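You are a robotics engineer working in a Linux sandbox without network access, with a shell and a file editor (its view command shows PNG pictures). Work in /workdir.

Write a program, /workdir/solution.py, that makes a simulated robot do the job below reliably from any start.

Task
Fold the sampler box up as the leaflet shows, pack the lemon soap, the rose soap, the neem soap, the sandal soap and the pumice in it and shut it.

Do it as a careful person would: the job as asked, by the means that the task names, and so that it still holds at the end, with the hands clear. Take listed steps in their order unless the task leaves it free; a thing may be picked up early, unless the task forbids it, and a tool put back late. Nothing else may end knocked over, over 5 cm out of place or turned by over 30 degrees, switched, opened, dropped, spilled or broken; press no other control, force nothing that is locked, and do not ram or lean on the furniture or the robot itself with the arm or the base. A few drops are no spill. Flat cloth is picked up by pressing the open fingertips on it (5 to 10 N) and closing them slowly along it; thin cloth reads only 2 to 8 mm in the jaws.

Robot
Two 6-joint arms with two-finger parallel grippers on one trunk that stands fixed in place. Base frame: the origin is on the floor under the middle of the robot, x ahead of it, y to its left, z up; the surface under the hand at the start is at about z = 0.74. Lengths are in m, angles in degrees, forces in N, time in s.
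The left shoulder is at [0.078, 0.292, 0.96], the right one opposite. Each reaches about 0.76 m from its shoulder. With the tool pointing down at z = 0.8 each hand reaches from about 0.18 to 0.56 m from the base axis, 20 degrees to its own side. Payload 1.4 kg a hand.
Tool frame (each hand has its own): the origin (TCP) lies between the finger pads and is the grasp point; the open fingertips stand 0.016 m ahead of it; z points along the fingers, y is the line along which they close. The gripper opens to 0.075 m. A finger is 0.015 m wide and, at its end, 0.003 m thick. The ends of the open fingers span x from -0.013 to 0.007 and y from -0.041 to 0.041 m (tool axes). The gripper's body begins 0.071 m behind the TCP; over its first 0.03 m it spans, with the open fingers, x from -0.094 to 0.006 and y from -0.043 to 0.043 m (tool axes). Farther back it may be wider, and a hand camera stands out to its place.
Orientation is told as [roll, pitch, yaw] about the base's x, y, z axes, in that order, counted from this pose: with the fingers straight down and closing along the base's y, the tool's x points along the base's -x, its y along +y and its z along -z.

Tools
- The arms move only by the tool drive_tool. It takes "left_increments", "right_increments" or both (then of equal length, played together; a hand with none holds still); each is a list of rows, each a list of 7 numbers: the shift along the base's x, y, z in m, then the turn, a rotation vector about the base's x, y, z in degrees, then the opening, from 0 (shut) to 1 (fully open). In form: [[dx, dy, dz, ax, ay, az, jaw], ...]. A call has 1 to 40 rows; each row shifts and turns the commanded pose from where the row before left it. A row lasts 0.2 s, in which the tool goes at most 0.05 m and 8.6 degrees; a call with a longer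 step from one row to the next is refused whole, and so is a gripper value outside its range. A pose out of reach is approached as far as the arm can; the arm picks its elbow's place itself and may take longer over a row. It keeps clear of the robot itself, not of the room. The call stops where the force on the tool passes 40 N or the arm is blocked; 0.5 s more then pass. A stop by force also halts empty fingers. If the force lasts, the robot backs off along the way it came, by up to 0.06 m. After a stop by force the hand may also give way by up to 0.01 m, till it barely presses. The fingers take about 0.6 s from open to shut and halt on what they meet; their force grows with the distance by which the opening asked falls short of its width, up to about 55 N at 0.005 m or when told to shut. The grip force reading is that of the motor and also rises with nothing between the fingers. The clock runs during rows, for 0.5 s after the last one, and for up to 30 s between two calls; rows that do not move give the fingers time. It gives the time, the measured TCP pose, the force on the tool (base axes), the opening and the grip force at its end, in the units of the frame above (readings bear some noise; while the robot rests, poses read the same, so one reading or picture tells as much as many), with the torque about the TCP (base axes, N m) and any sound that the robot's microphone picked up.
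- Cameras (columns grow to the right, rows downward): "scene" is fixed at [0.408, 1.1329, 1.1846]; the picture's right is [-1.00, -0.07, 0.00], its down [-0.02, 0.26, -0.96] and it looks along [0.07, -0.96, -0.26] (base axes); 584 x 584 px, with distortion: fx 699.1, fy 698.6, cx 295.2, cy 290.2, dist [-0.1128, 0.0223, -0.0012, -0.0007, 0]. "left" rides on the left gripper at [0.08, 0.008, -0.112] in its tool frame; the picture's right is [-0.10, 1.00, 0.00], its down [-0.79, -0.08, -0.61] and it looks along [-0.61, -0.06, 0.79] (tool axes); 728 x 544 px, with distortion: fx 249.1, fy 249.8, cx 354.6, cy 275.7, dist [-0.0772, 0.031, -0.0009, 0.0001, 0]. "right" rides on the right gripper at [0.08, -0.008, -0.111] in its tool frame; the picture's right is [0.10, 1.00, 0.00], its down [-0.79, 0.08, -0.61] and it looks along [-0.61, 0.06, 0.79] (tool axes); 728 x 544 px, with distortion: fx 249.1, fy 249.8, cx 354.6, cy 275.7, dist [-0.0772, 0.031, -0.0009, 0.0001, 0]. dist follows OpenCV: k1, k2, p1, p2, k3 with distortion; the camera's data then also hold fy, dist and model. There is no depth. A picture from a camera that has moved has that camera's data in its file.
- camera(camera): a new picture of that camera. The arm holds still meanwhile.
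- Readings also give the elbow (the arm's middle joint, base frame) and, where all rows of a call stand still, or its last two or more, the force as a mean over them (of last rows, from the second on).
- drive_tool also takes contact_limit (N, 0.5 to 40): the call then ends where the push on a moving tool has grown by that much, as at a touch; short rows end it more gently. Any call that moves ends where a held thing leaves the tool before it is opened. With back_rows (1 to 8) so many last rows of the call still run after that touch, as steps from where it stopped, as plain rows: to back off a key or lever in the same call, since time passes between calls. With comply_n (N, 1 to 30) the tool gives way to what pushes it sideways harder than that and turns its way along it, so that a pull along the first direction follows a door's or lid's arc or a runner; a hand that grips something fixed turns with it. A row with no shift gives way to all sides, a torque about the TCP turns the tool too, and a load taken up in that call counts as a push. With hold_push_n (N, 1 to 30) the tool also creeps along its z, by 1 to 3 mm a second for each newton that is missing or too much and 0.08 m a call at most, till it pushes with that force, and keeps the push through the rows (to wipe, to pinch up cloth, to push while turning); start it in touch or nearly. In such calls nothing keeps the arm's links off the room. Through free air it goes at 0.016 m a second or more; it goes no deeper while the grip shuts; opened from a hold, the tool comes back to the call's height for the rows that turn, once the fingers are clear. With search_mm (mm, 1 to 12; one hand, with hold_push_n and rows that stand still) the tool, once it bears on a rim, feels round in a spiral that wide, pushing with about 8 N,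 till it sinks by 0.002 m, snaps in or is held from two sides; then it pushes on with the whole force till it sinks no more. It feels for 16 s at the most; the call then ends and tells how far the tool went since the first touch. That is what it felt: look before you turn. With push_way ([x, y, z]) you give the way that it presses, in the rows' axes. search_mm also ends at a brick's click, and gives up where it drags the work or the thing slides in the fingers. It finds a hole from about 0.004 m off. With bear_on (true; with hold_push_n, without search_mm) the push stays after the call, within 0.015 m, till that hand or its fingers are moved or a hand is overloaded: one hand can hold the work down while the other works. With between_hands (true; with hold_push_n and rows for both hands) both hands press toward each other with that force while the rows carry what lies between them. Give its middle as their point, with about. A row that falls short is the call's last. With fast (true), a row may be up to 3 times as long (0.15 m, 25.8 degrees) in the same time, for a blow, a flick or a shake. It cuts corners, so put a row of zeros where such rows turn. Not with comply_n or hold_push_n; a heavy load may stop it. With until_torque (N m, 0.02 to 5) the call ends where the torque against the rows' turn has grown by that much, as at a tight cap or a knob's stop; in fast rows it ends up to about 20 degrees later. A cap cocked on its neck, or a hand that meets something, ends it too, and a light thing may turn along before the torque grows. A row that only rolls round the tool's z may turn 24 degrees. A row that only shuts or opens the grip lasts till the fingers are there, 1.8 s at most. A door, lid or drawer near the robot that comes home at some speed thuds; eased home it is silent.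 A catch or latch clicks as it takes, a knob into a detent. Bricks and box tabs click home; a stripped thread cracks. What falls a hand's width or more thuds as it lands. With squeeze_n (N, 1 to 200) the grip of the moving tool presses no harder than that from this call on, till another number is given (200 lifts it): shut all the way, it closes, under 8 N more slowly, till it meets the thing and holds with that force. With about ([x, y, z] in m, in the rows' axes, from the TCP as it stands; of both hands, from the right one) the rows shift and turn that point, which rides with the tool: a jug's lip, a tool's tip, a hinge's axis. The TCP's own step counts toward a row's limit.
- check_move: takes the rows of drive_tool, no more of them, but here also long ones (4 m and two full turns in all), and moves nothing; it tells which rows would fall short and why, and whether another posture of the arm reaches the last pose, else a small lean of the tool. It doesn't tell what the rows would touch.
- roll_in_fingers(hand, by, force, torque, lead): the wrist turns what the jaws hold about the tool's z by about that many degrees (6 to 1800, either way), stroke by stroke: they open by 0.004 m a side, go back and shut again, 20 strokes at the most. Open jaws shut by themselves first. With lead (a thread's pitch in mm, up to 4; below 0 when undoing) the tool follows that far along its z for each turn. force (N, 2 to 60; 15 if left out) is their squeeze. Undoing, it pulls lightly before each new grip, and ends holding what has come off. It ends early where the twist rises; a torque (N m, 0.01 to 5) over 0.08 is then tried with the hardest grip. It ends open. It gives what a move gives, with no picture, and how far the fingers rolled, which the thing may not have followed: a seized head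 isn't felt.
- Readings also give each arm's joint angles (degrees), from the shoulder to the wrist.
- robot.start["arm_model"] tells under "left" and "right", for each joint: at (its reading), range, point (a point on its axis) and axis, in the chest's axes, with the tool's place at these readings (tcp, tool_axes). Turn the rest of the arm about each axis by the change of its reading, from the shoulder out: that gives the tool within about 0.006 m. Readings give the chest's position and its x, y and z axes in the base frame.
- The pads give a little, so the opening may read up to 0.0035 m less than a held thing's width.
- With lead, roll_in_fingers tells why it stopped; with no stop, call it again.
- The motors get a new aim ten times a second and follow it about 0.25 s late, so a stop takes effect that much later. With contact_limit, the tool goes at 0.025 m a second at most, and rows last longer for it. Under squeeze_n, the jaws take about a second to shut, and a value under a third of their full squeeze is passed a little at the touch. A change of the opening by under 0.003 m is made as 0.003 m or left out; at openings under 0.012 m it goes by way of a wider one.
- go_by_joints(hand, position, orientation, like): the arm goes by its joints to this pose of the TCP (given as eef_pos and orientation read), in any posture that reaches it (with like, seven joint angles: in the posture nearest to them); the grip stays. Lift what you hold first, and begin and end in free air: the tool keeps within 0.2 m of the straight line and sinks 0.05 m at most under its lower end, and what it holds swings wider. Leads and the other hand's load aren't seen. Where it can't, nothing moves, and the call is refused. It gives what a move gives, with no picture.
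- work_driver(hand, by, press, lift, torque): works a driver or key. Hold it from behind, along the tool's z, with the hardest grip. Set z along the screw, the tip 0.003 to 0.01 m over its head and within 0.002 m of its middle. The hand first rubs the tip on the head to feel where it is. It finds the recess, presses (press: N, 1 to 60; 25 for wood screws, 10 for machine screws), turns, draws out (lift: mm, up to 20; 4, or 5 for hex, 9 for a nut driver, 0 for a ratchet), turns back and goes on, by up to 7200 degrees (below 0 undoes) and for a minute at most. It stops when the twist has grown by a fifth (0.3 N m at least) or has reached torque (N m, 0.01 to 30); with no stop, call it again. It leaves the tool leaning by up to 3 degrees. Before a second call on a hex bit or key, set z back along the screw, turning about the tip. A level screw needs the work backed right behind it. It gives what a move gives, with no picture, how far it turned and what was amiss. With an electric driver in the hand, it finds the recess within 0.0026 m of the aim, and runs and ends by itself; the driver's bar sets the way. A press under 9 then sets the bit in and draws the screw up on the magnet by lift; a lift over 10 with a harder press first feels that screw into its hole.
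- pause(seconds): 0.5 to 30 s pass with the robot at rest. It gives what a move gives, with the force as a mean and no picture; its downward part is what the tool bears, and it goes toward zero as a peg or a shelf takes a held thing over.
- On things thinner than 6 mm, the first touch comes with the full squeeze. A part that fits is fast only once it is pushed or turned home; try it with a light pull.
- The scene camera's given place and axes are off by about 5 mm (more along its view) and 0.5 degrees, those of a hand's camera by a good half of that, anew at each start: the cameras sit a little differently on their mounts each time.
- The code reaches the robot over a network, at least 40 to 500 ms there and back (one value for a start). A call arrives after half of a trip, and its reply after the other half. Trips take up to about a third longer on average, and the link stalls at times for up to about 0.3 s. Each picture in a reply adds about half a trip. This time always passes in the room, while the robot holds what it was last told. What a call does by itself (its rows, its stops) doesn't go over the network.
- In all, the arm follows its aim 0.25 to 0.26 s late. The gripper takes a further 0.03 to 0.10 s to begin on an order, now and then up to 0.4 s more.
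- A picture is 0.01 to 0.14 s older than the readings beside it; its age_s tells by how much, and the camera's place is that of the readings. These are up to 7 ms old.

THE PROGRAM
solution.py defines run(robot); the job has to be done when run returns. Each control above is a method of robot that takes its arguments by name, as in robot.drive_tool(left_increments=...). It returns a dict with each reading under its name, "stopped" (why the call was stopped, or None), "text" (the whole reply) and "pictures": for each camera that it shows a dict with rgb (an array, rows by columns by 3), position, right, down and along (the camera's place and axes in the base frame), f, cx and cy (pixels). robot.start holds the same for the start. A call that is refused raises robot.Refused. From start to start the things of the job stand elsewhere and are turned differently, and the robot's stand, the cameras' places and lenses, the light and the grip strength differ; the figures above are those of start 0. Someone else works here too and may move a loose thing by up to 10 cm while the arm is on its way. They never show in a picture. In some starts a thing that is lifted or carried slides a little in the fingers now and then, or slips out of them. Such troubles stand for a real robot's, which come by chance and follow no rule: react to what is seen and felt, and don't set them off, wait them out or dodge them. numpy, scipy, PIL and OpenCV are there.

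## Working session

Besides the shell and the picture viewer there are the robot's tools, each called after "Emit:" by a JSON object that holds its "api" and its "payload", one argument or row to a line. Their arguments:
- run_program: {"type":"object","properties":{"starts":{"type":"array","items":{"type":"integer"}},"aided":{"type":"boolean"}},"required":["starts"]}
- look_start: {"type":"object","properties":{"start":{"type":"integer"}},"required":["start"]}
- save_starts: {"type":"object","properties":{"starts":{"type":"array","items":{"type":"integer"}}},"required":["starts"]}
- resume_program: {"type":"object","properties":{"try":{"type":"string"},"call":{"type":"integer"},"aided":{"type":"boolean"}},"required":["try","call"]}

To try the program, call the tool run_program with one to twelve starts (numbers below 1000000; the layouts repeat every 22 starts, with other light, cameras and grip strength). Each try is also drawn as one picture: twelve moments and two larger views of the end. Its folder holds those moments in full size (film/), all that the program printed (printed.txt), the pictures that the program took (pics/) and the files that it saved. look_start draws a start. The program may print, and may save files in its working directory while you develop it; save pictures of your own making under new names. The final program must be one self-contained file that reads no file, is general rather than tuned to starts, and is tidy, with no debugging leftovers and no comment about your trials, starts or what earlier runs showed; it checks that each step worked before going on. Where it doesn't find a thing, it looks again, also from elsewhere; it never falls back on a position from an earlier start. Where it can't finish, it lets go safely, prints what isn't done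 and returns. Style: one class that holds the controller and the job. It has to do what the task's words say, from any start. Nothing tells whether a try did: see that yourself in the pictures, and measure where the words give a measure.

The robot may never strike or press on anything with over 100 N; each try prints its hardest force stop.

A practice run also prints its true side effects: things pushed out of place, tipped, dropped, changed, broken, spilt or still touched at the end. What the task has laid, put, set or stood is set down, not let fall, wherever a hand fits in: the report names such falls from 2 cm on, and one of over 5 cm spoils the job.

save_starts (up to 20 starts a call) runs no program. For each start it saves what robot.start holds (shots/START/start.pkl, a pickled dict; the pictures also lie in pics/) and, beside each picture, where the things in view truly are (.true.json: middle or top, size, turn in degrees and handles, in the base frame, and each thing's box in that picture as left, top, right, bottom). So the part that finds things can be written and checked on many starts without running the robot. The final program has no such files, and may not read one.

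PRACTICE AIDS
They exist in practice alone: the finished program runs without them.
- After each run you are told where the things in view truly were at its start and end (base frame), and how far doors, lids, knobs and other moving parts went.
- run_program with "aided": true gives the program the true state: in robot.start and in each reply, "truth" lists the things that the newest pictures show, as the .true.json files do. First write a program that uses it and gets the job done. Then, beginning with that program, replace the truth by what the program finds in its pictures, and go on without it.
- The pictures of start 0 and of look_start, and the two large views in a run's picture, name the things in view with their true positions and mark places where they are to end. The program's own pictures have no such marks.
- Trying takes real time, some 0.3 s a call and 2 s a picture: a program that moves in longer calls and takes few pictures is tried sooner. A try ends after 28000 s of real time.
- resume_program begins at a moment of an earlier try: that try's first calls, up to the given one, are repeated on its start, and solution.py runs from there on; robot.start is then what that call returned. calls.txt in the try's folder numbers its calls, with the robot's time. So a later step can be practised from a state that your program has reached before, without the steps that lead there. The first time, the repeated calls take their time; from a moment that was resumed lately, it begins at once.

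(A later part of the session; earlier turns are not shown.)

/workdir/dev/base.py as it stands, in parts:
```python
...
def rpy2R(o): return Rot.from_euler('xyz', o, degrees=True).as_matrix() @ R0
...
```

```bash
cd /workdir; ls -R runs/004_start5 | head -80; cut -c1-600 runs/004_start5/printed.txt | head -50; cat runs/004_start5/calls.txt | cut -c1-200
```

```text
runs/004_start5:
calls.txt
film
film.png
pics
printed.txt
solution.py

runs/004_start5/film:
00_0s.png
01_6s.png
02_10s.png
03_13s.png
04_16s.png
05_19s.png
06_22s.png
07_26s.png
08_29s.png
09_33s.png
10_36s.png
11_37s.png

runs/004_start5/pics:
000_left.json
000_left.png
000_right.json
000_right.png
000_scene.json
000_scene.png
003_left.json
003_left.png
004_scene.json
004_scene.png
006_left.json
006_left.png
007_scene.json
007_scene.png
009_left.json
009_left.png
010_scene.json
010_scene.png
012_left.json
012_left.png
013_scene.json
013_scene.png
015_left.json
015_left.png
016_scene.json
016_scene.png
018_left.json
018_left.png
019_scene.json
019_scene.png
021_left.json
021_left.png
022_scene.json
022_scene.png
024_left.json
024_left.png
025_scene.json
025_scene.png
027_left.json
027_left.png
028_scene.json
028_scene.png
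030_left.json
030_left.png
031_scene.json
031_scene.png
/workdir/runs/004_start5 ['.link', 'solution.py', 'printed.txt', 'pics'] True
['Refused', 'start']
dict_keys(['stopped', 'text', 'clock', 'left_eef_pos', 'left_orientation', 'left_wrist_force', 'left_ft_torque', 'left_gripper_width', 'left_grip_force', 'left_joint angles', 'left_elbow', 'right_eef_pos', 'right_orientation', 'right_wrist_force', 'right_ft_torque', 'right_gripper_width', 'right_grip_force', 'right_joint angles', 'right_elbow', 'chest position', 'chest axes', 'truth', 'pictures', 'arm_model'])
[{'name': 'sampler box', 'centre': [0.314, -0.045, 0.741], 'size': [0.163, 0.129, 0.003], 'yaw': -85.0, 'tilt': 0, 'foot_top_z': [0.74, 0.743]}, {'name': 'lemon soap', 'centre': [0.5, 0.256, 0.749], 'size': [0.052, 0.034, 0.018], 'yaw': -23.0, 'tilt': 0, 'foot_top_z': [0.74, 0.758]}, {'name': 'sampler box inside', 'top': [0.315, -0.044, 0.743], 'size': [0.136, 0.092], 'yaw': -85.0}, {'name': 'rose soap', 'centre': [0.33, -0.234, 0.749], 'size': [0.052, 0.034, 0.018], 'yaw': -56.0, 'tilt': 0, 'foot_top_z': [0.74, 0.758]}, {'name': 'neem soap', 'centre': [0.275, 0.206, 0.749], 'size': [0.052, 0.
right cmd [ 0.3  -0.35  0.98] [0. 0. 0.] got [0.2999, -0.3504, 0.979] [-0.1, -0.1, 0.0] [0.5, 0.3, -0.8] None 2.2 [] 1.5196864604949951
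clock: 2.2
left_eef_pos: [0.315, 0.1121, 0.9514]
left_orientation: [0.0, -0.2, -0.2]
left_wrist_force: [-0.2, 0.0, -0.8]
left_ft_torque: [0.02, 0.0, 0.01]
left_gripper_width: 0.0751
left_grip_force: 0.2
left_joint angles: [32.2, 17.9, 0.0, 90.3, 71.7, 90.1, 32.0]
left_elbow: [0.1459, 0.2462, 1.2109]
right_eef_pos: [0.2999, -0.3504, 0.979]
right_orientation: [-0.1, -0.1, 0.0]
right_wrist_force: [0.5, 0.3, -0.8]
right_ft_torque: [-0.05, 0.01, -0.02]
right_gripper_width: 0.0751
right_grip_force: 0.1
right_joint angles: [-10.0, 3.4, 0.0, 101.3, 75.2, 90.1, -10.1]
right_elbow: [0.095, -0.306, 1.2243]
right joints allow a turn about the tool's z of: [130.0, -110.0]
chest position: [0.0, 0.0, 0.96]
chest axes: [[1.0, 0.0, 0.0], [0.0, 1.0, 0.0], [0.0, 0.0, 1.0]]
dict_keys(['stopped', 'text', 'clock', 'left_eef_pos', 'left_orientation', 'left_wrist_force', 'left_ft_torque', 'left_gripper_width', 'left_grip_force', 'left_joint angles', 'left_elbow', 'right_eef_pos', 'right_orientation', 'right_wrist_force', 'right_ft_torque', 'right_gripper_width', 'right_grip_force', 'right_joint angles', 'right_elbow', "right joints allow a turn about the tool's z of", 'chest position', 'chest axes', 'truth', 'pictures'])
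left cmd [0.45 0.05 0.97] [  0. -40.   0.] got [0.4479, 0.0495, 0.9718] [-0.1, -39.9, 0.1] [-0.1, 2.1, -0.8] None 4.4 [] 1.4221360683441162
1.2479829788208008 dict_keys(['stopped', 'text', 'taken', 'truth', 'pictures'])
left cmd [0.66 0.14 0.95] [  0. -50.   0.] got [0.6596, 0.139, 0.9505] [-0.3, -50.0, 0.6] [-3.4, 0.4, -0.6] None 8.4 [] 2.114654302597046
1.1594409942626953 dict_keys(['stopped', 'text', 'taken', 'truth', 'pictures'])
left cmd [0.65 0.14 0.85] [  0. -45.   0.] got [0.6513, 0.1386, 0.8513] [0.4, -45.0, -0.3] [-3.3, 1.0, 1.1] None 11.6 [] 1.3396682739257812
0.8844351768493652 dict_keys(['stopped', 'text', 'taken', 'truth', 'pictures'])
left cmd [0.65 0.   0.85] [  0. -45.   0.] got [0.6497, 0.0176, 0.8511] [-0.1, -45.3, 0.0] [-1.2, 0.2, 0.0] None 15.0 [] 1.3546421527862549
1.0179734230041504 dict_keys(['stopped', 'text', 'taken', 'truth', 'pictures'])
left cmd [0.68 0.   0.94] [  0. -50.   0.] got [0.6494, 0.0173, 0.8551] [-0.3, -45.5, 0.0] [1.8, -0.8, -1.3] None 17.8 [] 1.0361323356628418
1.1545453071594238 dict_keys(['stopped', 'text', 'taken', 'truth', 'pictures'])
left cmd [ 0.66 -0.08  0.9 ] [  0. -50.   0.] got [0.6424, 0.0006, 0.8466] [-0.5, -45.7, 0.0] [0.9, 0.2, 0.0] None 20.7 [] 1.0315544605255127
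0.9602653980255127 dict_keys(['stopped', 'text', 'taken', 'truth', 'pictures'])
left cmd [0.45 0.   0.95] [  0. -20.   0.] got [0.434, 0.0805, 0.8951] [-0.1, -15.8, 0.1] [1.2, -1.5, -0.2] None 24.7 [] 1.9080991744995117
1.022702932357788 dict_keys(['stopped', 'text', 'taken', 'truth', 'pictures'])
left cmd [ 0.4  -0.04  0.9 ] [0. 0. 0.] got [0.3844, 0.0409, 0.8441] [-0.1, 4.1, 0.0] [-0.7, 1.2, -0.4] None 28.1 [] 1.4466211795806885
1.2059016227722168 dict_keys(['stopped', 'text', 'taken', 'truth', 'pictures'])
left cmd [ 0.3  -0.04  0.82] [0. 0. 0.] got [0.2829, 0.0412, 0.7651] [0.1, 4.2, 0.0] [1.7, -2.3, -0.1] None 31.5 [] 1.683732271194458
1.0005919933319092 dict_keys(['stopped', 'text', 'taken', 'truth', 'pictures'])
left cmd [ 0.5  -0.04  0.84] [0. 0. 0.] got [0.466, 0.0386, 0.7841] [-0.6, 3.7, 0.3] [-1.1, 0.9, 0.5] None 35.3 [] 1.5991504192352295
0.9271125793457031 dict_keys(['stopped', 'text', 'taken', 'truth', 'pictures'])
taken
1 2.2 s drive_tool
2 4.4 s drive_tool
3 4.9 s camera
4 5.6 s camera
5 8.4 s drive_tool
6 8.9 s camera
7 9.6 s camera
8 11.6 s drive_tool
9 12.1 s camera
10 12.8 s camera
11 15.0 s drive_tool
12 15.5 s camera
13 16.2 s camera
14 17.8 s drive_tool
15 18.2 s camera
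16 19.0 s camera
17 20.7 s drive_tool
18 21.1 s camera
19 21.9 s camera
20 24.7 s drive_tool
21 25.2 s camera
22 26.1 s camera
23 28.1 s drive_tool
24 28.6 s camera
25 29.3 s camera
26 31.5 s drive_tool
27 32.0 s camera
28 32.7 s camera
29 35.3 s drive_tool
30 35.8 s camera
31 36.5 s camera
```

View /workdir/runs/004_start5/film.png

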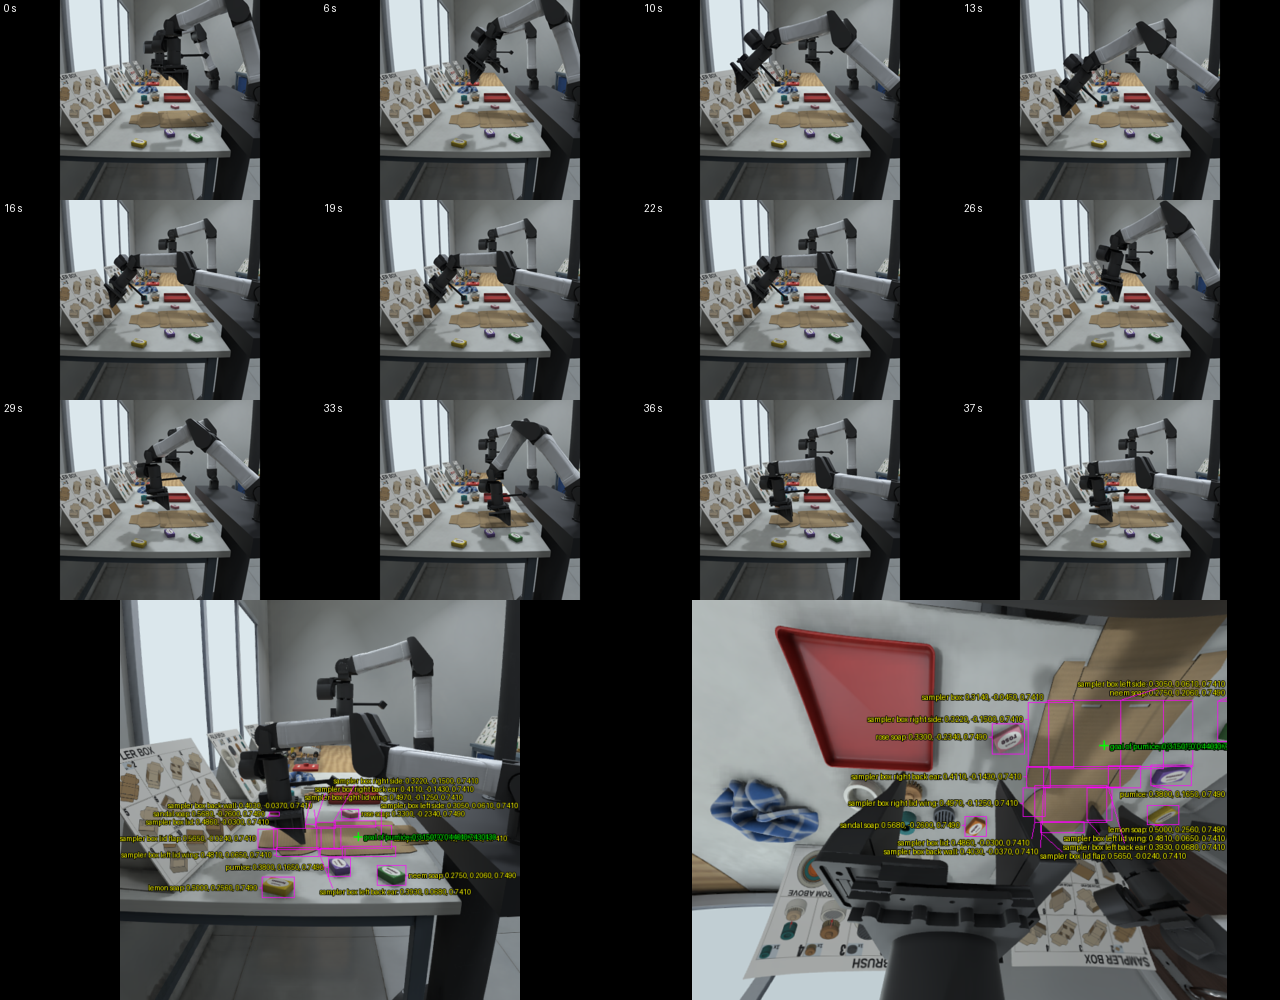

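```bash
cd /workdir; python3 -c "
import cv2,numpy as np
d='runs/004_start5/pics/'
ims=[cv2.rotate(cv2.imread(d+f'{i:03d}_left.png'),cv2.ROTATE_180) for i in [3,6,9,12,21,24]]
cv2.imwrite('v/a.png',np.vstack([np.hstack(ims[r*2:r*2+2]) for r in range(3)]))
"
```

```text
(no output)
```

View /workdir/v/a.png

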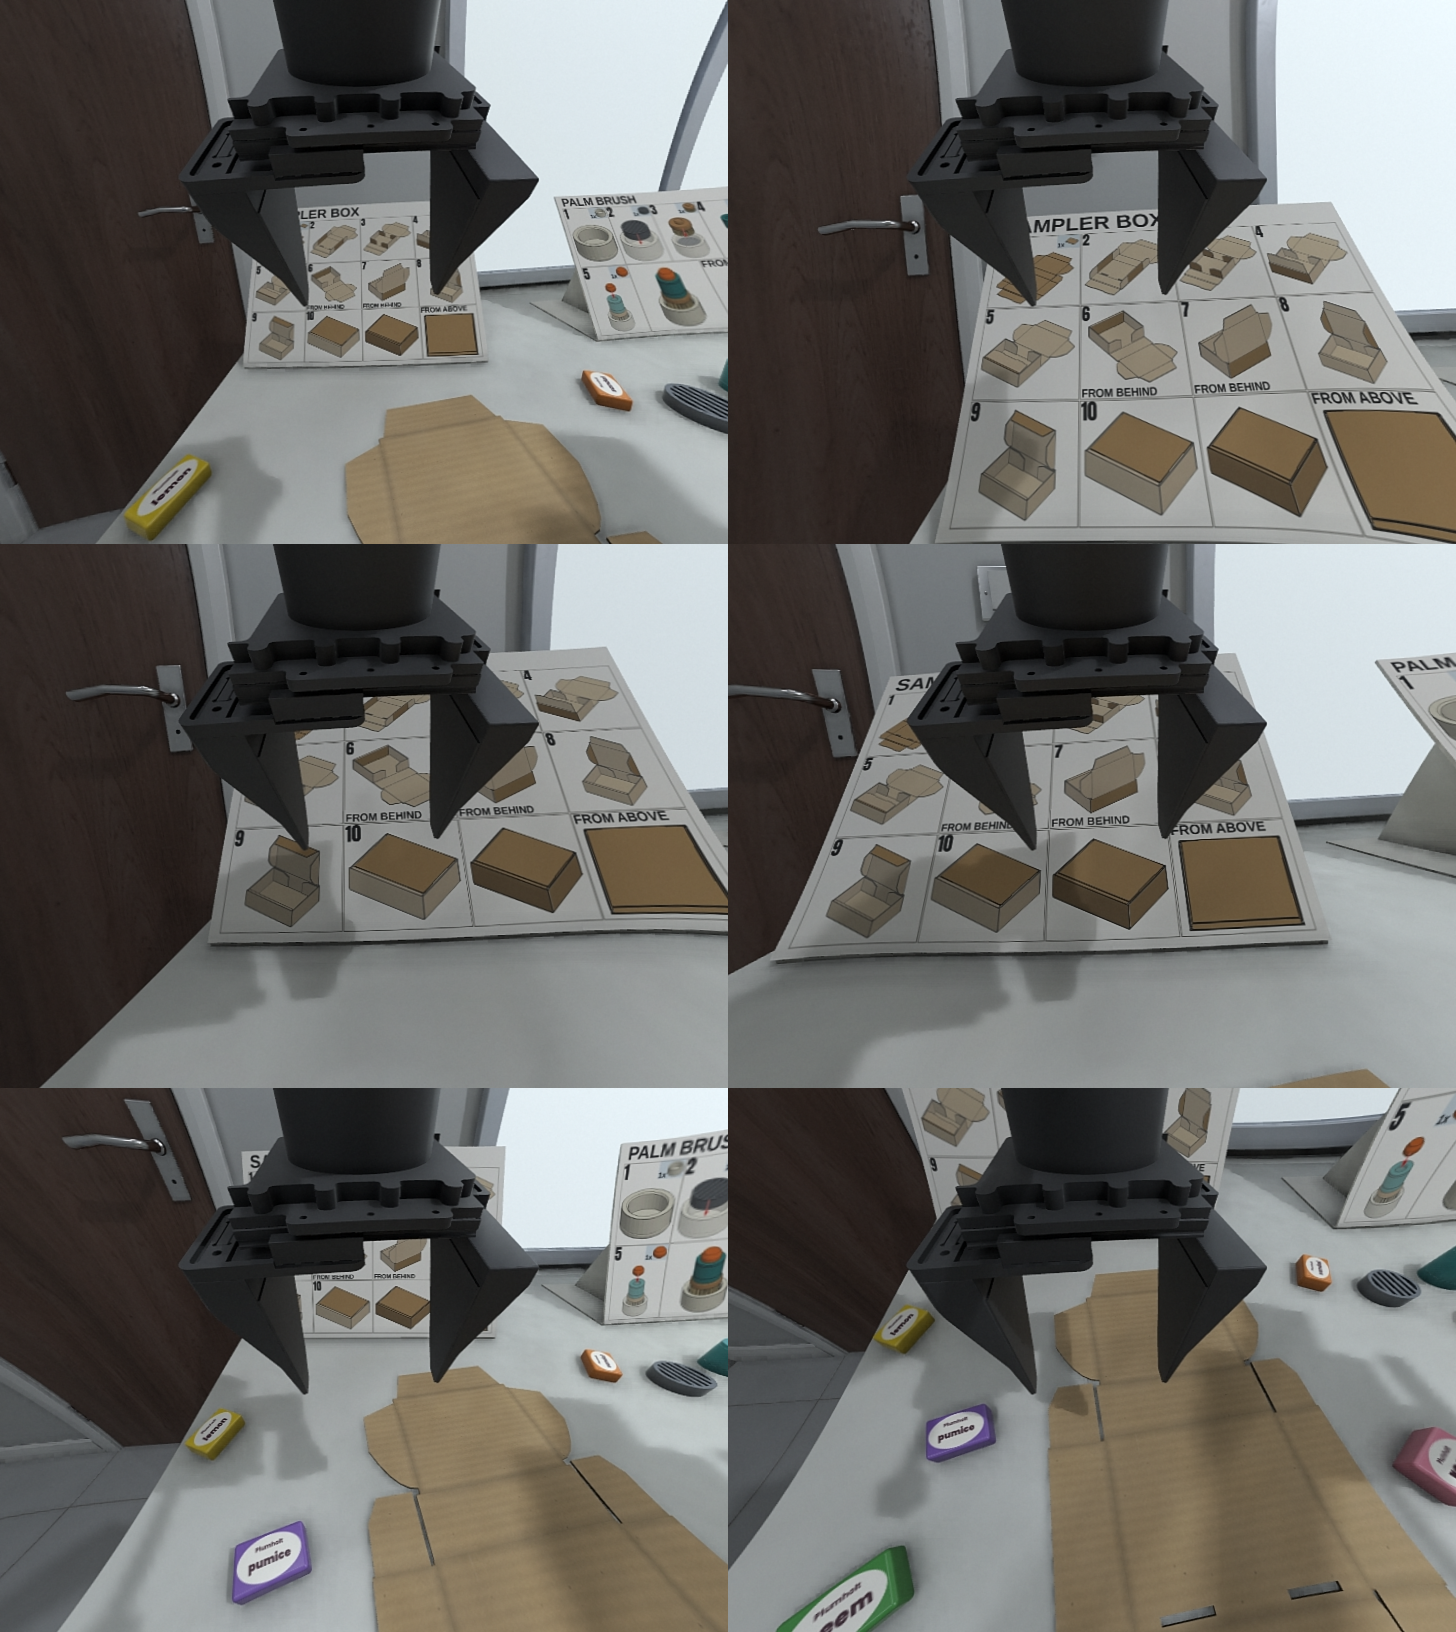

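```bash
cd /workdir; python3 -c "
import cv2,numpy as np
d='runs/004_start5/pics/'
im=cv2.rotate(cv2.imread(d+f'006_left.png'),cv2.ROTATE_180)
cv2.imwrite('v/a.png',cv2.resize(im[200:540,230:690],None,fx=4,fy=4,interpolation=cv2.INTER_LANCZOS4))
ims=[cv2.rotate(cv2.imread(d+f'{i:03d}_left.png'),cv2.ROTATE_180) for i in [27,30]]
sc=[cv2.resize(cv2.imread(d+f'{i:03d}_scene.png'),(728,728)) for i in [28,31]]
cv2.imwrite('v/b.png',np.vstack([np.hstack(ims),np.hstack(sc)]))
"
```

```text
(no output)
```

View /workdir/v/a.png

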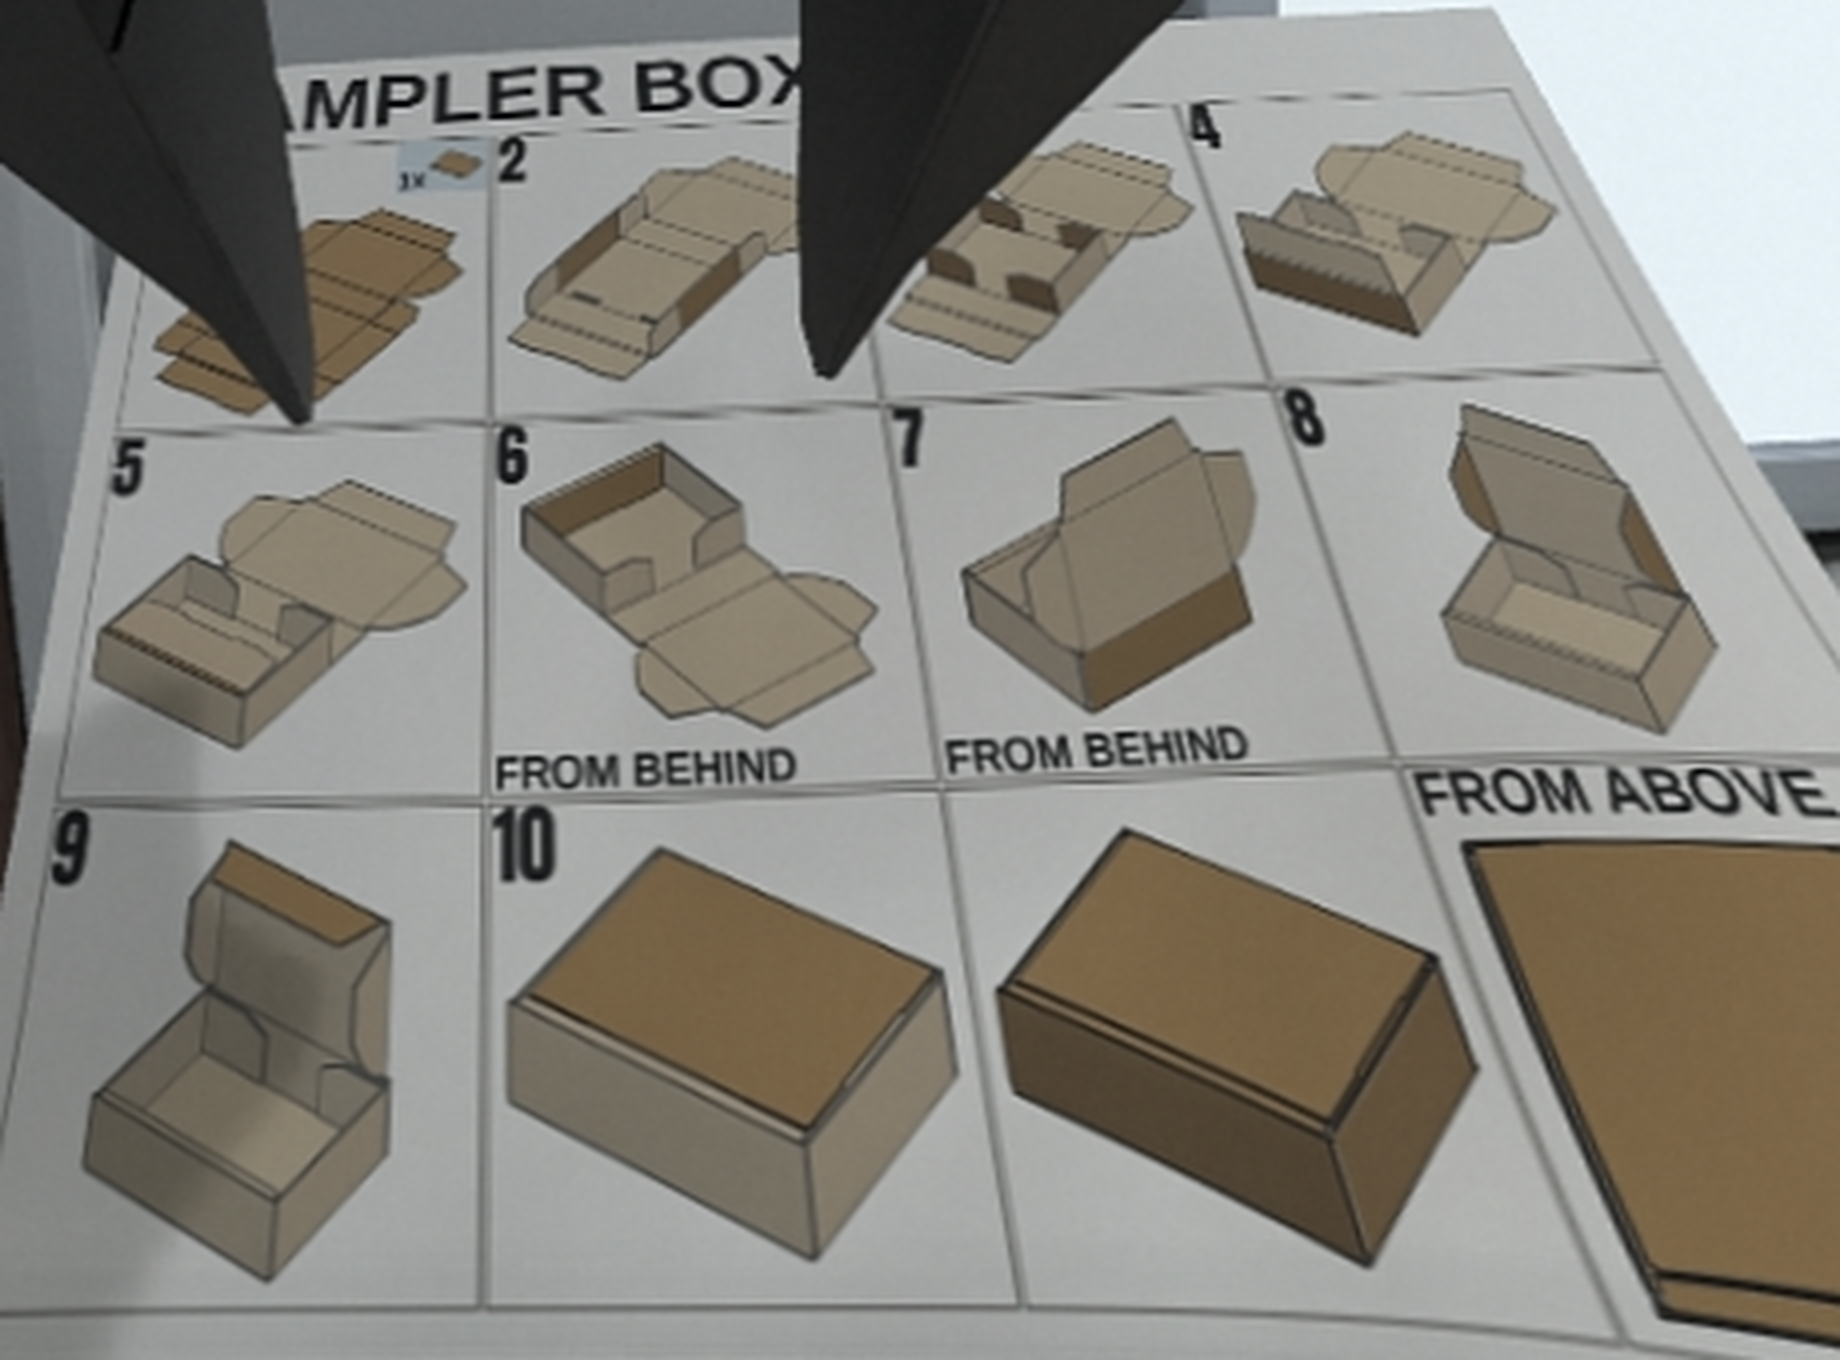

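View /workdir/v/b.png

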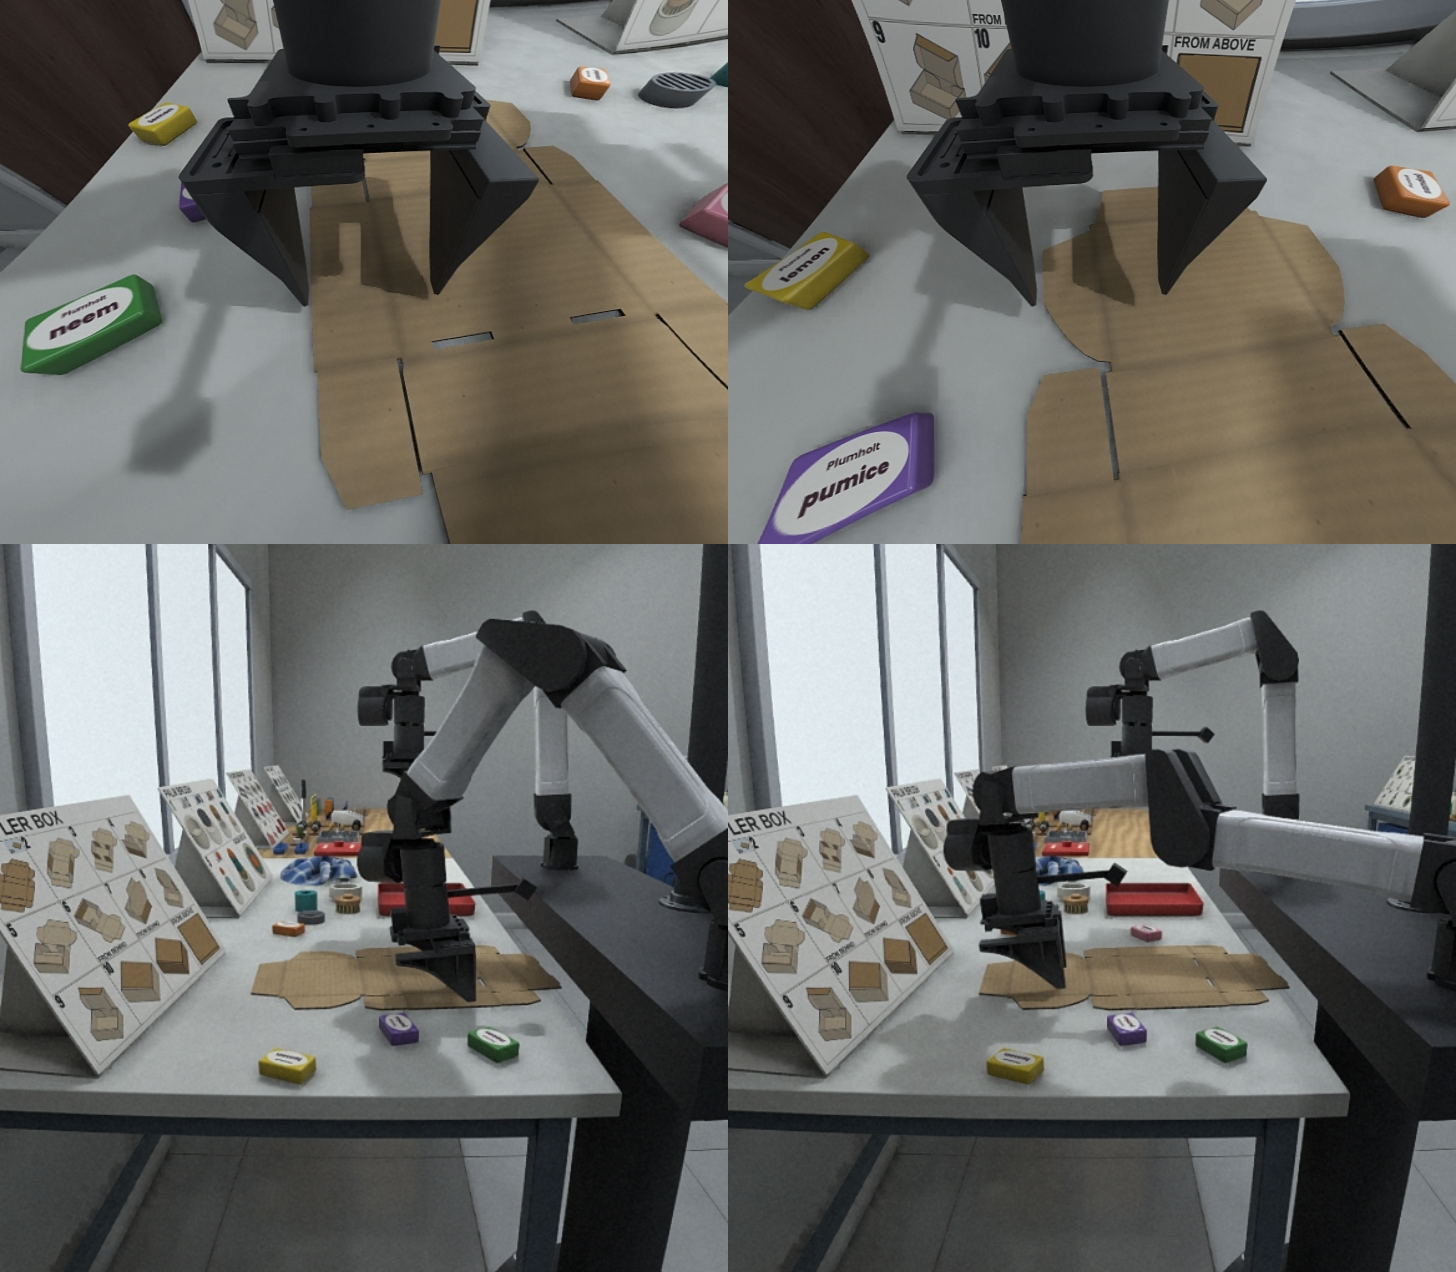

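```bash
cd /workdir
cat >> dev/base.py <<'E'

HANDS = ('left', 'right')
class Dev:
    def __init__(self, robot):
        self.robot = robot; self.r = robot.start; self.log = []; self.n = 0
        self.cmd = {h: [np.array(self.r[h + '_eef_pos']), rpy2R(self.r[h + '_orientation'])] for h in HANDS}
        self.jaw = {h: min(1, self.r[h + '_gripper_width'] / 0.075) for h in HANDS}
        self.truth = {}
        self.note(self.r)
    def note(self, r):
        for t in r.get('truth') or []: self.truth[t['name'].replace('sampler box ', '')] = t
        self.seen = [t['name'].replace('sampler box ', '') for t in r.get('truth') or []]
    def pose(self, h): return np.array(self.r[h + '_eef_pos']), rpy2R(self.r[h + '_orientation'])
    def angles(self):
        ab = lambda n: ''.join(w[0] for w in n.split()).upper()
        b = self.truth.get('sampler box', {})
        return f"box {b.get('centre')} {b.get('yaw')} t{b.get('tilt')} " + ' '.join(f"{ab(n)}={self.truth[n]['now']:.0f}" for n in sorted(self.seen) if 'now' in self.truth[n])
    def drive(self, paths, step=0.03, turn=7, quiet=False, **k):
        """paths: hand -> list of (p, R, jaw)"""
        rows = {h: [] for h in paths}; cur = {h: self.cmd[h] + [self.jaw[h]] for h in paths}
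        for i in range(max(len(v) for v in paths.values())):
            tg = {h: v[min(i, len(v) - 1)] for h, v in paths.items()}
            d = {h: (np.array(tg[h][0]) - cur[h][0], Rot.from_matrix(tg[h][1] @ cur[h][1].T).as_rotvec(degrees=True)) for h in paths}
            n = int(max(max(1, np.ceil(np.linalg.norm(a) / step - 1e-6), np.ceil(np.linalg.norm(w) / turn - 1e-6)) for a, w in d.values()))
            for h in paths:
                j = cur[h][2] if tg[h][2] is None else tg[h][2]
                rows[h] += [[*map(float, d[h][0] / n), *map(float, d[h][1] / n), float(cur[h][2] + (j - cur[h][2]) * (m + 1) / n)] for m in range(n)]
                cur[h] = [np.array(tg[h][0], float), tg[h][1], j]
        N = len(next(iter(rows.values())))
        for a in range(0, N, 40):
            self.r = r = self.robot.drive_tool(**{h + '_increments': rows[h][a:a + 40] for h in paths}, **k); self.n += 1
            if r['stopped']: break
        self.note(r)
        extra = [l for l in r['text'].split('\n') if not l.startswith(('left_', 'right_', 'chest', 'clock', 'left joints', 'right joints', 'truth'))]
        for h in paths:
            self.cmd[h] = cur[h][:2]; self.jaw[h] = cur[h][2]
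            p, R = self.pose(h)
            if not quiet: print(f"#{self.n} {h[0]} {p} err {np.round((p - cur[h][0]) * 1000, 1)} rot {np.round(Rot.from_matrix(R @ cur[h][1].T).as_rotvec(degrees=True), 1)} F {r[h + '_wrist_force']} w {r[h + '_gripper_width']}", r['stopped'] or '', ' | '.join(extra)[:300])
            if r['stopped'] or np.linalg.norm(p - cur[h][0]) > 0.015: self.cmd[h] = [p, R]
        return r
    def go(self, h, p, R=None, jaw=None, **k):
        return self.drive({h: [(p, self.cmd[h][1] if R is None else R, jaw)]}, **k)
    def cam(self, c, tag=None):
        r = self.robot.camera(camera=c); self.n += 1; self.note(r)
        pic = r['pictures'][c]
        self.log.append(dict(n=self.n, cam=c, tag=tag, pic={k: v for k, v in pic.items() if k != 'rgb'}, read={k: v for k, v in self.r.items() if k not in ('pictures', 'text', 'truth')}, truth=r.get('truth')))
        pickle.dump(self.log, open('log.pkl', 'wb'))
        return pic
E
cat > dev/e2.py <<'E'
def run(robot):
    D = Dev(robot)
    D.go('right', [0.3, -0.35, 0.98], rpy2R([0, 0, 0]))
    for jaw, o in [(1, [0, 0, -15]), (1, [0, 0, 75]), (0, [0, 0, 75]), (0, [0, 0, -15]), (0, [0, 0, -105]), (1, [0, 0, -105])]:
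        D.go('left', [0.27, 0.30, 0.95], rpy2R(o), jaw); D.cam('scene', 'grip')
        D.cam('left', 'grip')
    for h, sg in (('left', 1), ('right', -1)):
        for p, o in [([0.45, 0.05, 0.95], [0, 0, 0]), ([0.52, 0.05, 0.92], [0, 20, 0]), ([0.6, 0.05, 0.90], [0, 0, 0]), ([0.5, 0.03, 0.85], [0, 0, 0]), ([0.42, 0.03, 0.83], [0, 0, 0]), ([0.38, 0.0, 0.86], [0, 20, 0]),
                     ([0.43, 0.0, 0.86], [0, 0, -45]), ([0.43, -0.03, 0.84], [0, 0, -90]), ([0.43, 0.05, 0.82], [-30, 0, -0]), ([0.43, 0.12, 0.80], [-45, 0, 0]), ([0.43, 0.05, 0.82], [20, 0, 0]), ([0.45, 0.05, 0.85], [0, -30, 0]), ([0.45, 0.05, 0.88], [0, 0, 45]), ([0.45, 0.05, 0.88], [0, 0, 80]), ([0.45, 0.05, 0.95], [0, 0, 0])]:
            D.go(h, [p[0], sg * p[1], p[2]], rpy2R([sg * o[0], o[1], sg * o[2]]), 1); D.cam(h, 'blank')
        D.go(h, [0.3, sg * 0.35, 0.98], rpy2R([0, 0, 0]))
E
cat dev/base.py dev/e2.py > solution.py
```

```text
(no output)
```

Emit:
{"api": "run_program", "payload": {
  "starts": [22],
  "aided": true
}}

```text
start 22: the program ran to its end; ended at 100 s after 81 calls; force stops 0; side effects: none; picture: runs/005_start22/film.png
truly, at the start (base frame, m): sampler box middle [0.43, -0.001, 0.741], turned -89.0 degrees; lemon soap middle [0.334, 0.196, 0.749], turned 147.0 degrees; sampler box inside top [0.432, -0.001, 0.743], turned -89.0 degrees; rose soap middle [0.461, -0.212, 0.749], turned -100.0 degrees; neem soap middle [0.627, 0.235, 0.749], turned 140.0 degrees; sandal soap middle [0.368, -0.192, 0.749], turned -151.0 degrees; pumice middle [0.493, 0.192, 0.749], turned -55.0 degrees; sampler box right front ear middle [0.34, -0.108, 0.741], turned to -0.0 degrees (shut 90.0, open 0.0); sampler box left front ear middle [0.339, 0.104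, 0.741], turned to -0.0 degrees (shut 90.0, open 0.0); sampler box left side middle [0.429, 0.105, 0.741], turned to -0.0 degrees (shut 90.0, open 0.0); sampler box right side middle [0.431, -0.107, 0.741], turned to -0.0 degrees (shut 90.0, open 0.0); sampler box wall top middle [0.313, -0.002, 0.741], turned to -0.0 degrees (shut 90.0, open 0.0); sampler box inner wall middle [0.285, -0.002, 0.741], turned to -0.0 degrees (shut 90.0, open 0.0); sampler box front wall middle [0.341, -0.002, 0.741], turned to -0.0 degrees (shut 90.0, open 0.0); sampler box left back ear middle [0.518, 0.106, 0.741], turned to 0.0 degrees (shut 90.0, open 0.0); sampler box right back ear middle [0.52, -0.106, 0.741], turned to 0.0 degrees (shut 90.0, open 0.0)
truly, at the end (base frame, m): sampler box middle [0.43, -0.001, 0.741], turned -89.0 degrees; lemon soap middle [0.334, 0.196, 0.749], turned 147.0 degrees; sampler box inside top [0.432, -0.001, 0.743], turned -89.0 degrees; rose soap middle [0.461, -0.212, 0.749], turned -100.0 degrees; neem soap middle [0.627, 0.235, 0.749], turned 140.0 degrees; sandal soap middle [0.368, -0.192, 0.749], turned -151.0 degrees; pumice middle [0.493, 0.192, 0.749], turned -55.0 degrees; red tray middle [0.402, -0.43, 0.754], turned -90.0 degrees; sampler box left front ear middle [0.339, 0.104, 0.741], turned to -0.0 degrees (shut 90.0, open 0.0); sampler box right front ear middle [0.34, -0.108, 0.741], turned to -0.0 degrees (shut 90.0, open 0.0); bristle head middle [0.565, -0.375, 0.758], turned -90.0 degrees; sampler box left side middle [0.429, 0.105, 0.741], turned to -0.0 degrees (shut 90.0, open 0.0); sampler box right side middle [0.431, -0.107, 0.741], turned to -0.0 degrees (shut 90.0, open 0.0); drip dish middle [0.575, -0.48, 0.756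], turned -90.0 degrees; sampler box left back ear middle [0.518, 0.106, 0.741], turned to 0.0 degrees (shut 90.0, open 0.0); sampler box right back ear middle [0.52, -0.106, 0.741], turned to 0.0 degrees (shut 90.0, open 0.0)
truly, parts that move: sampler box right front ear turns from 90 (shut) to 0 (open) degrees: -0 at the start, -0 to -0 on the way, -0 at the end; sampler box left front ear turns from 90 (shut) to 0 (open) degrees: -0 at the start, -0 to -0 on the way, -0 at the end; sampler box left side turns from 90 (shut) to 0 (open) degrees: -0 at the start, -0 to -0 on the way, -0 at the end; sampler box right side turns from 90 (shut) to 0 (open) degrees: -0 at the start, -0 to -0 on the way, -0 at the end; sampler box wall top turns from 90 (shut) to 0 (open) degrees: -0 at the start, -0 to -0 on the way, -0 at the end; sampler box inner wall turns from 90 (shut) to 0 (open) degrees: -0 at the start, -0 to -0 on the way, -0 at the end; sampler box front wall turns from 90 (shut) to 0 (open) degrees: -0 at the start, -0 to -0 on the way, -0 at the end; sampler box left back ear turns from 90 (shut) to 0 (open) degrees: 0 at the start, 0 to 0 on the way, 0 at the end
150.9  -35.6   48.2] rot [ 2.6 -4.6  0.2] F [-2.4, -1.9, -1.1] w 0.075  right hand out of reach, approached as far as the arm can: row 1 (row 1: joint 4 at its end (1 is at the shoulder); short by 0.026 m and 1.0 degrees)
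#57 r [ 0.4561 -0.0765  0.9283] err [-43.9 -46.5  78.3] rot [ 2.2 -3.8  0.3] F [-2.3, -1.2, -1.0] w 0.075  right hand out of reach, approached as far as the arm can: row 2 (row 2: joint 4 at its end (1 is at the shoulder); short by 0.024 m and 1.0 degrees)
#59 r [ 0.403  -0.0397  0.8308] err [-17.   -9.7   0.8] rot [-2.3  4.3 -0.1] F [-2.3, -2.0, -0.8] w 0.075  
#61 r [ 0.4065 -0.0065  0.8403] err [ 26.5  -6.5 -19.7] rot [  1.9 -11.6  -0.1] F [-2.7, -2.7, -0.2] w 0.075  right hand out of reach, approached as far as the arm can: row 2 (row 2: joint 4 at its end (1 is at the shoulder); short by 0.007 m and 2.0 degrees)
#63 r [ 0.409  -0.0044  0.8408] err [-21.   -4.4 -19.2] rot [ -0.9   6.9 -39. ] F [1.5, 1.7, -0.6] w 0.075  right hand out of reach, approached as far as the arm can: row 2 (row 2: joint 4 at its end (1 is at the shoulder); short by 0.007 m and 7.0 degrees)
#65 r [ 0.4092 -0.0029  0.8407] err [-20.8 -32.9   0.7] rot [ -2.9   5.5 -77.5] F [-2.2, -2.1, -0.7] w 0.075  right hand out of reach, approached as far as the arm can: row 2 (row 2: joint 4 at its end (1 is at the shoulder); short by 0.005 m and 7.0 degrees)
#67 r [ 0.4122 -0.0642  0.8248] err [-17.8 -14.2   4.8] rot [-3.   4.5  2.2] F [2.5, 1.0, -0.1] w 0.075  
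#69 r [ 0.4307 -0.1197  0.8022] err [0.7 0.3 2.2] rot [ 0.4 -0.4  0. ] F [-0.7, -0.8, 0.5] w 0.075  
#71 r [ 0.4451 -0.0399  0.8144] err [15.1 10.1 -5.6] rot [ 5.7 -4.1  0.6] F [-3.5, -3.0, -0.6] w 0.075  right hand out of reach, approached as far as the arm can: row 10 (row 10: joint 4 at its end (1 is at the shoulder); short by 0.003 m and 2.0 degrees)
#73 r [ 0.433  -0.0626  0.8541] err [-17.  -12.6   4.1] rot [-3.4  3.9 -0.8] F [1.0, 1.3, -0.1] w 0.075  
#75 r [ 0.4518 -0.0495  0.8814] err [1.8 0.5 1.4] rot [ 0.1 -0.7  0.1] F [-1.8, -1.2, -1.1] w 0.075  
#77 r [ 0.4502 -0.0495  0.88  ] err [0.2 0.5 0. ] rot [-0.1  0.1  0.2] F [-0.8, -0.7, -1.0] w 0.075  
#79 r [ 0.4702 -0.0402  0.9223] err [ 20.2   9.8 -27.7] rot [  4.   -4.2 -30.1] F [1.7, 1.9, 0.2] w 0.075  right hand out of reach, approached as far as the arm can: row 8 (row 8: joint 4 at its end (1 is at the shoulder); short by 0.004 m and 3.0 degrees)
#81 r [ 0.2802 -0.3586  0.9811] err [-19.8  -8.6   1.1] rot [-4.5  2.6 -0.4] F [1.8, 0.5, 0.3] w 0.075
```

```bash
cd /workdir; cut -c1-260 runs/005_start22/printed.txt | head -24; python3 -c "
import cv2,numpy as np
d='runs/005_start22/pics/'
ims=[cv2.imread(d+f'{i:03d}_scene.png') for i in [3,6,9,12,15,18]]
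cv2.imwrite('v/a.png',np.vstack([np.hstack(ims[r*3:r*3+3]) for r in range(2)]))
"
```

```text
#1 r [ 0.3008 -0.3507  0.9801] err [ 0.8 -0.7  0.1] rot [-0.2 -0.1 -0. ] F [-0.9, 1.4, -1.3] w 0.075  
#2 l [0.2708 0.2997 0.9502] err [ 0.8 -0.3  0.2] rot [0.  0.  0.3] F [1.8, 0.2, 0.8] w 0.075  
#5 l [0.2705 0.3001 0.9501] err [0.5 0.1 0.1] rot [ 0.1 -0.2 -0.2] F [1.5, -0.4, 1.0] w 0.075  
#8 l [0.2705 0.3    0.95  ] err [0.5 0.  0. ] rot [ 0.2 -0.1 -0.2] F [-0.4, -0.1, 0.1] w 0.0  
#11 l [0.2699 0.2999 0.9503] err [-0.1 -0.1  0.3] rot [-0.1 -0.1  0.2] F [-0.4, 0.6, 0.6] w 0.0  
#14 l [0.2704 0.2995 0.9504] err [ 0.4 -0.5  0.4] rot [ 0.1 -0.   0.4] F [1.7, -0.6, -0.1] w 0.0  
#17 l [0.2702 0.2994 0.9503] err [ 0.2 -0.6  0.3] rot [-0.  -0.1  0. ] F [-0.5, 0.0, 0.2] w 0.075  
#20 l [0.4221 0.0866 0.9487] err [-27.9  36.6  -1.3] rot [ -0.3  -0.4 -15.3] F [-2.2, 1.3, -0.9] w 0.075  left hand out of reach, approached as far as the arm can: row 13 (row 13: joint 4 at its end (1 is at the shoulder); short by 0.005 m and 1.0 degrees)
#22 l [0.4234 0.0869 0.9481] err [-96.6  36.9  28.1] rot [ -2.9 -20.3 -15.1] F [-0.9, 0.8, -0.8] w 0.075  left hand out of reach, approached as far as the arm can: row 1 (row 1: joint 4 at its end (1 is at the shoulder); short by 0.027 m and 6.0 degrees)
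#24 l [0.4269 0.0857 0.9467] err [-173.1   35.7   46.7] rot [ -0.4  -0.6 -14.9] F [1.0, -0.6, 0.8] w 0.075  left hand out of reach, approached as far as the arm can: row 1 (row 1: joint 4 at its end (1 is at the shoulder); short by 0.023 m and 2.0 degrees)
#26 l [0.4439 0.072  0.9204] err [-56.1  42.   70.4] rot [ -0.3  -0.4 -10.9] F [-1.4, 1.2, -0.9] w 0.075  left hand out of reach, approached as far as the arm can: row 2 (row 2: joint 4 at its end (1 is at the shoulder); short by 0.018 m and 2.0 degrees)
#28 l [0.4195 0.0299 0.8315] err [-0.5 -0.1  1.5] rot [-0.2 -0.4  0.2] F [-0.1, -0.5, 0.2] w 0.075  
#30 l [0.3944 0.0137 0.8479] err [ 14.4  13.7 -12.1] rot [-0.  -8.2 -0.1] F [-1.9, 0.9, -0.4] w 0.075  left hand out of reach, approached as far as the arm can: row 2 (row 2: joint 4 at its end (1 is at the shoulder); short by 0.004 m and 1.0 degrees)
#32 l [0.3977 0.0118 0.8487] err [-32.3  11.8 -11.3] rot [ 3.6  9.5 38.8] F [-1.0, 1.1, 0.5] w 0.075  left hand out of reach, approached as far as the arm can: row 2 (row 2: joint 4 at its end (1 is at the shoulder); short by 0.008 m and 7.0 degrees)
#34 l [0.399  0.0095 0.8471] err [-31.   39.5   7.1] rot [ 6.3  7.2 77.4] F [-3.0, 1.9, 0.3] w 0.075  left hand out of reach, approached as far as the arm can: row 2 (row 2: joint 4 at its end (1 is at the shoulder); short by 0.006 m and 7.0 degrees)
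#36 l [0.43   0.0505 0.8193] err [ 0.   0.5 -0.7] rot [ 0.4  0.2 -0.3] F [0.6, -0.7, 0.3] w 0.075  
#38 l [0.4299 0.1204 0.8009] err [-0.1  0.4  0.9] rot [0.3 0.  0. ] F [-1.6, -0.2, 0.5] w 0.075  
#40 l [0.4294 0.0528 0.8209] err [-0.6  2.8  0.9] rot [-2.7  0.  -0.3] F [0.5, 0.1, 0.0] w 0.075  left hand out of reach, approached as far as the arm can: row 10 (row 10: joint 4 at its end (1 is at the shoulder); short by 0.004 m and 3.0 degrees)
#42 l [0.4494 0.0534 0.8491] err [-0.6  3.4 -0.9] rot [-2.3  0.1 -1.2] F [1.6, -1.4, 0.2] w 0.075  
#44 l [0.4496 0.0533 0.8803] err [-0.4  3.3  0.3] rot [-1.6 -1.9 -0.2] F [-2.0, 1.3, -0.7] w 0.075  
#46 l [0.449  0.0536 0.8783] err [-1.   3.6 -1.7] rot [-0.4 -2.  -0.3] F [1.6, -0.8, 0.2] w 0.075  
#48 l [0.4484 0.0547 0.9319] err [ -1.6   4.7 -18.1] rot [-2.6 -1.  16.8] F [2.1, 0.1, 0.6] w 0.075  left hand out of reach, approached as far as the arm can: row 10 (row 10: joint 4 at its end (1 is at the shoulder); short by 0.005 m and 3.0 degrees)
#50 l [0.2986 0.3486 0.9804] err [-1.4 -1.4  0.4] rot [-0.1  0.  -0.4] F [1.9, 1.6, 0.7] w 0.075  
#51 r [ 0.4455 -0.0864  0.951 ] err [ -4.5 -36.4   1. ] rot [ 2.5 -4.5  0.2] F [-2.9, -1.5, -2.1] w 0.075  right hand out of reach, approached as far as the arm can: row 11 (row 11: joint 4 at its end (1 is at the shoulder); short by 0.024 m and 0.0 degrees)
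```

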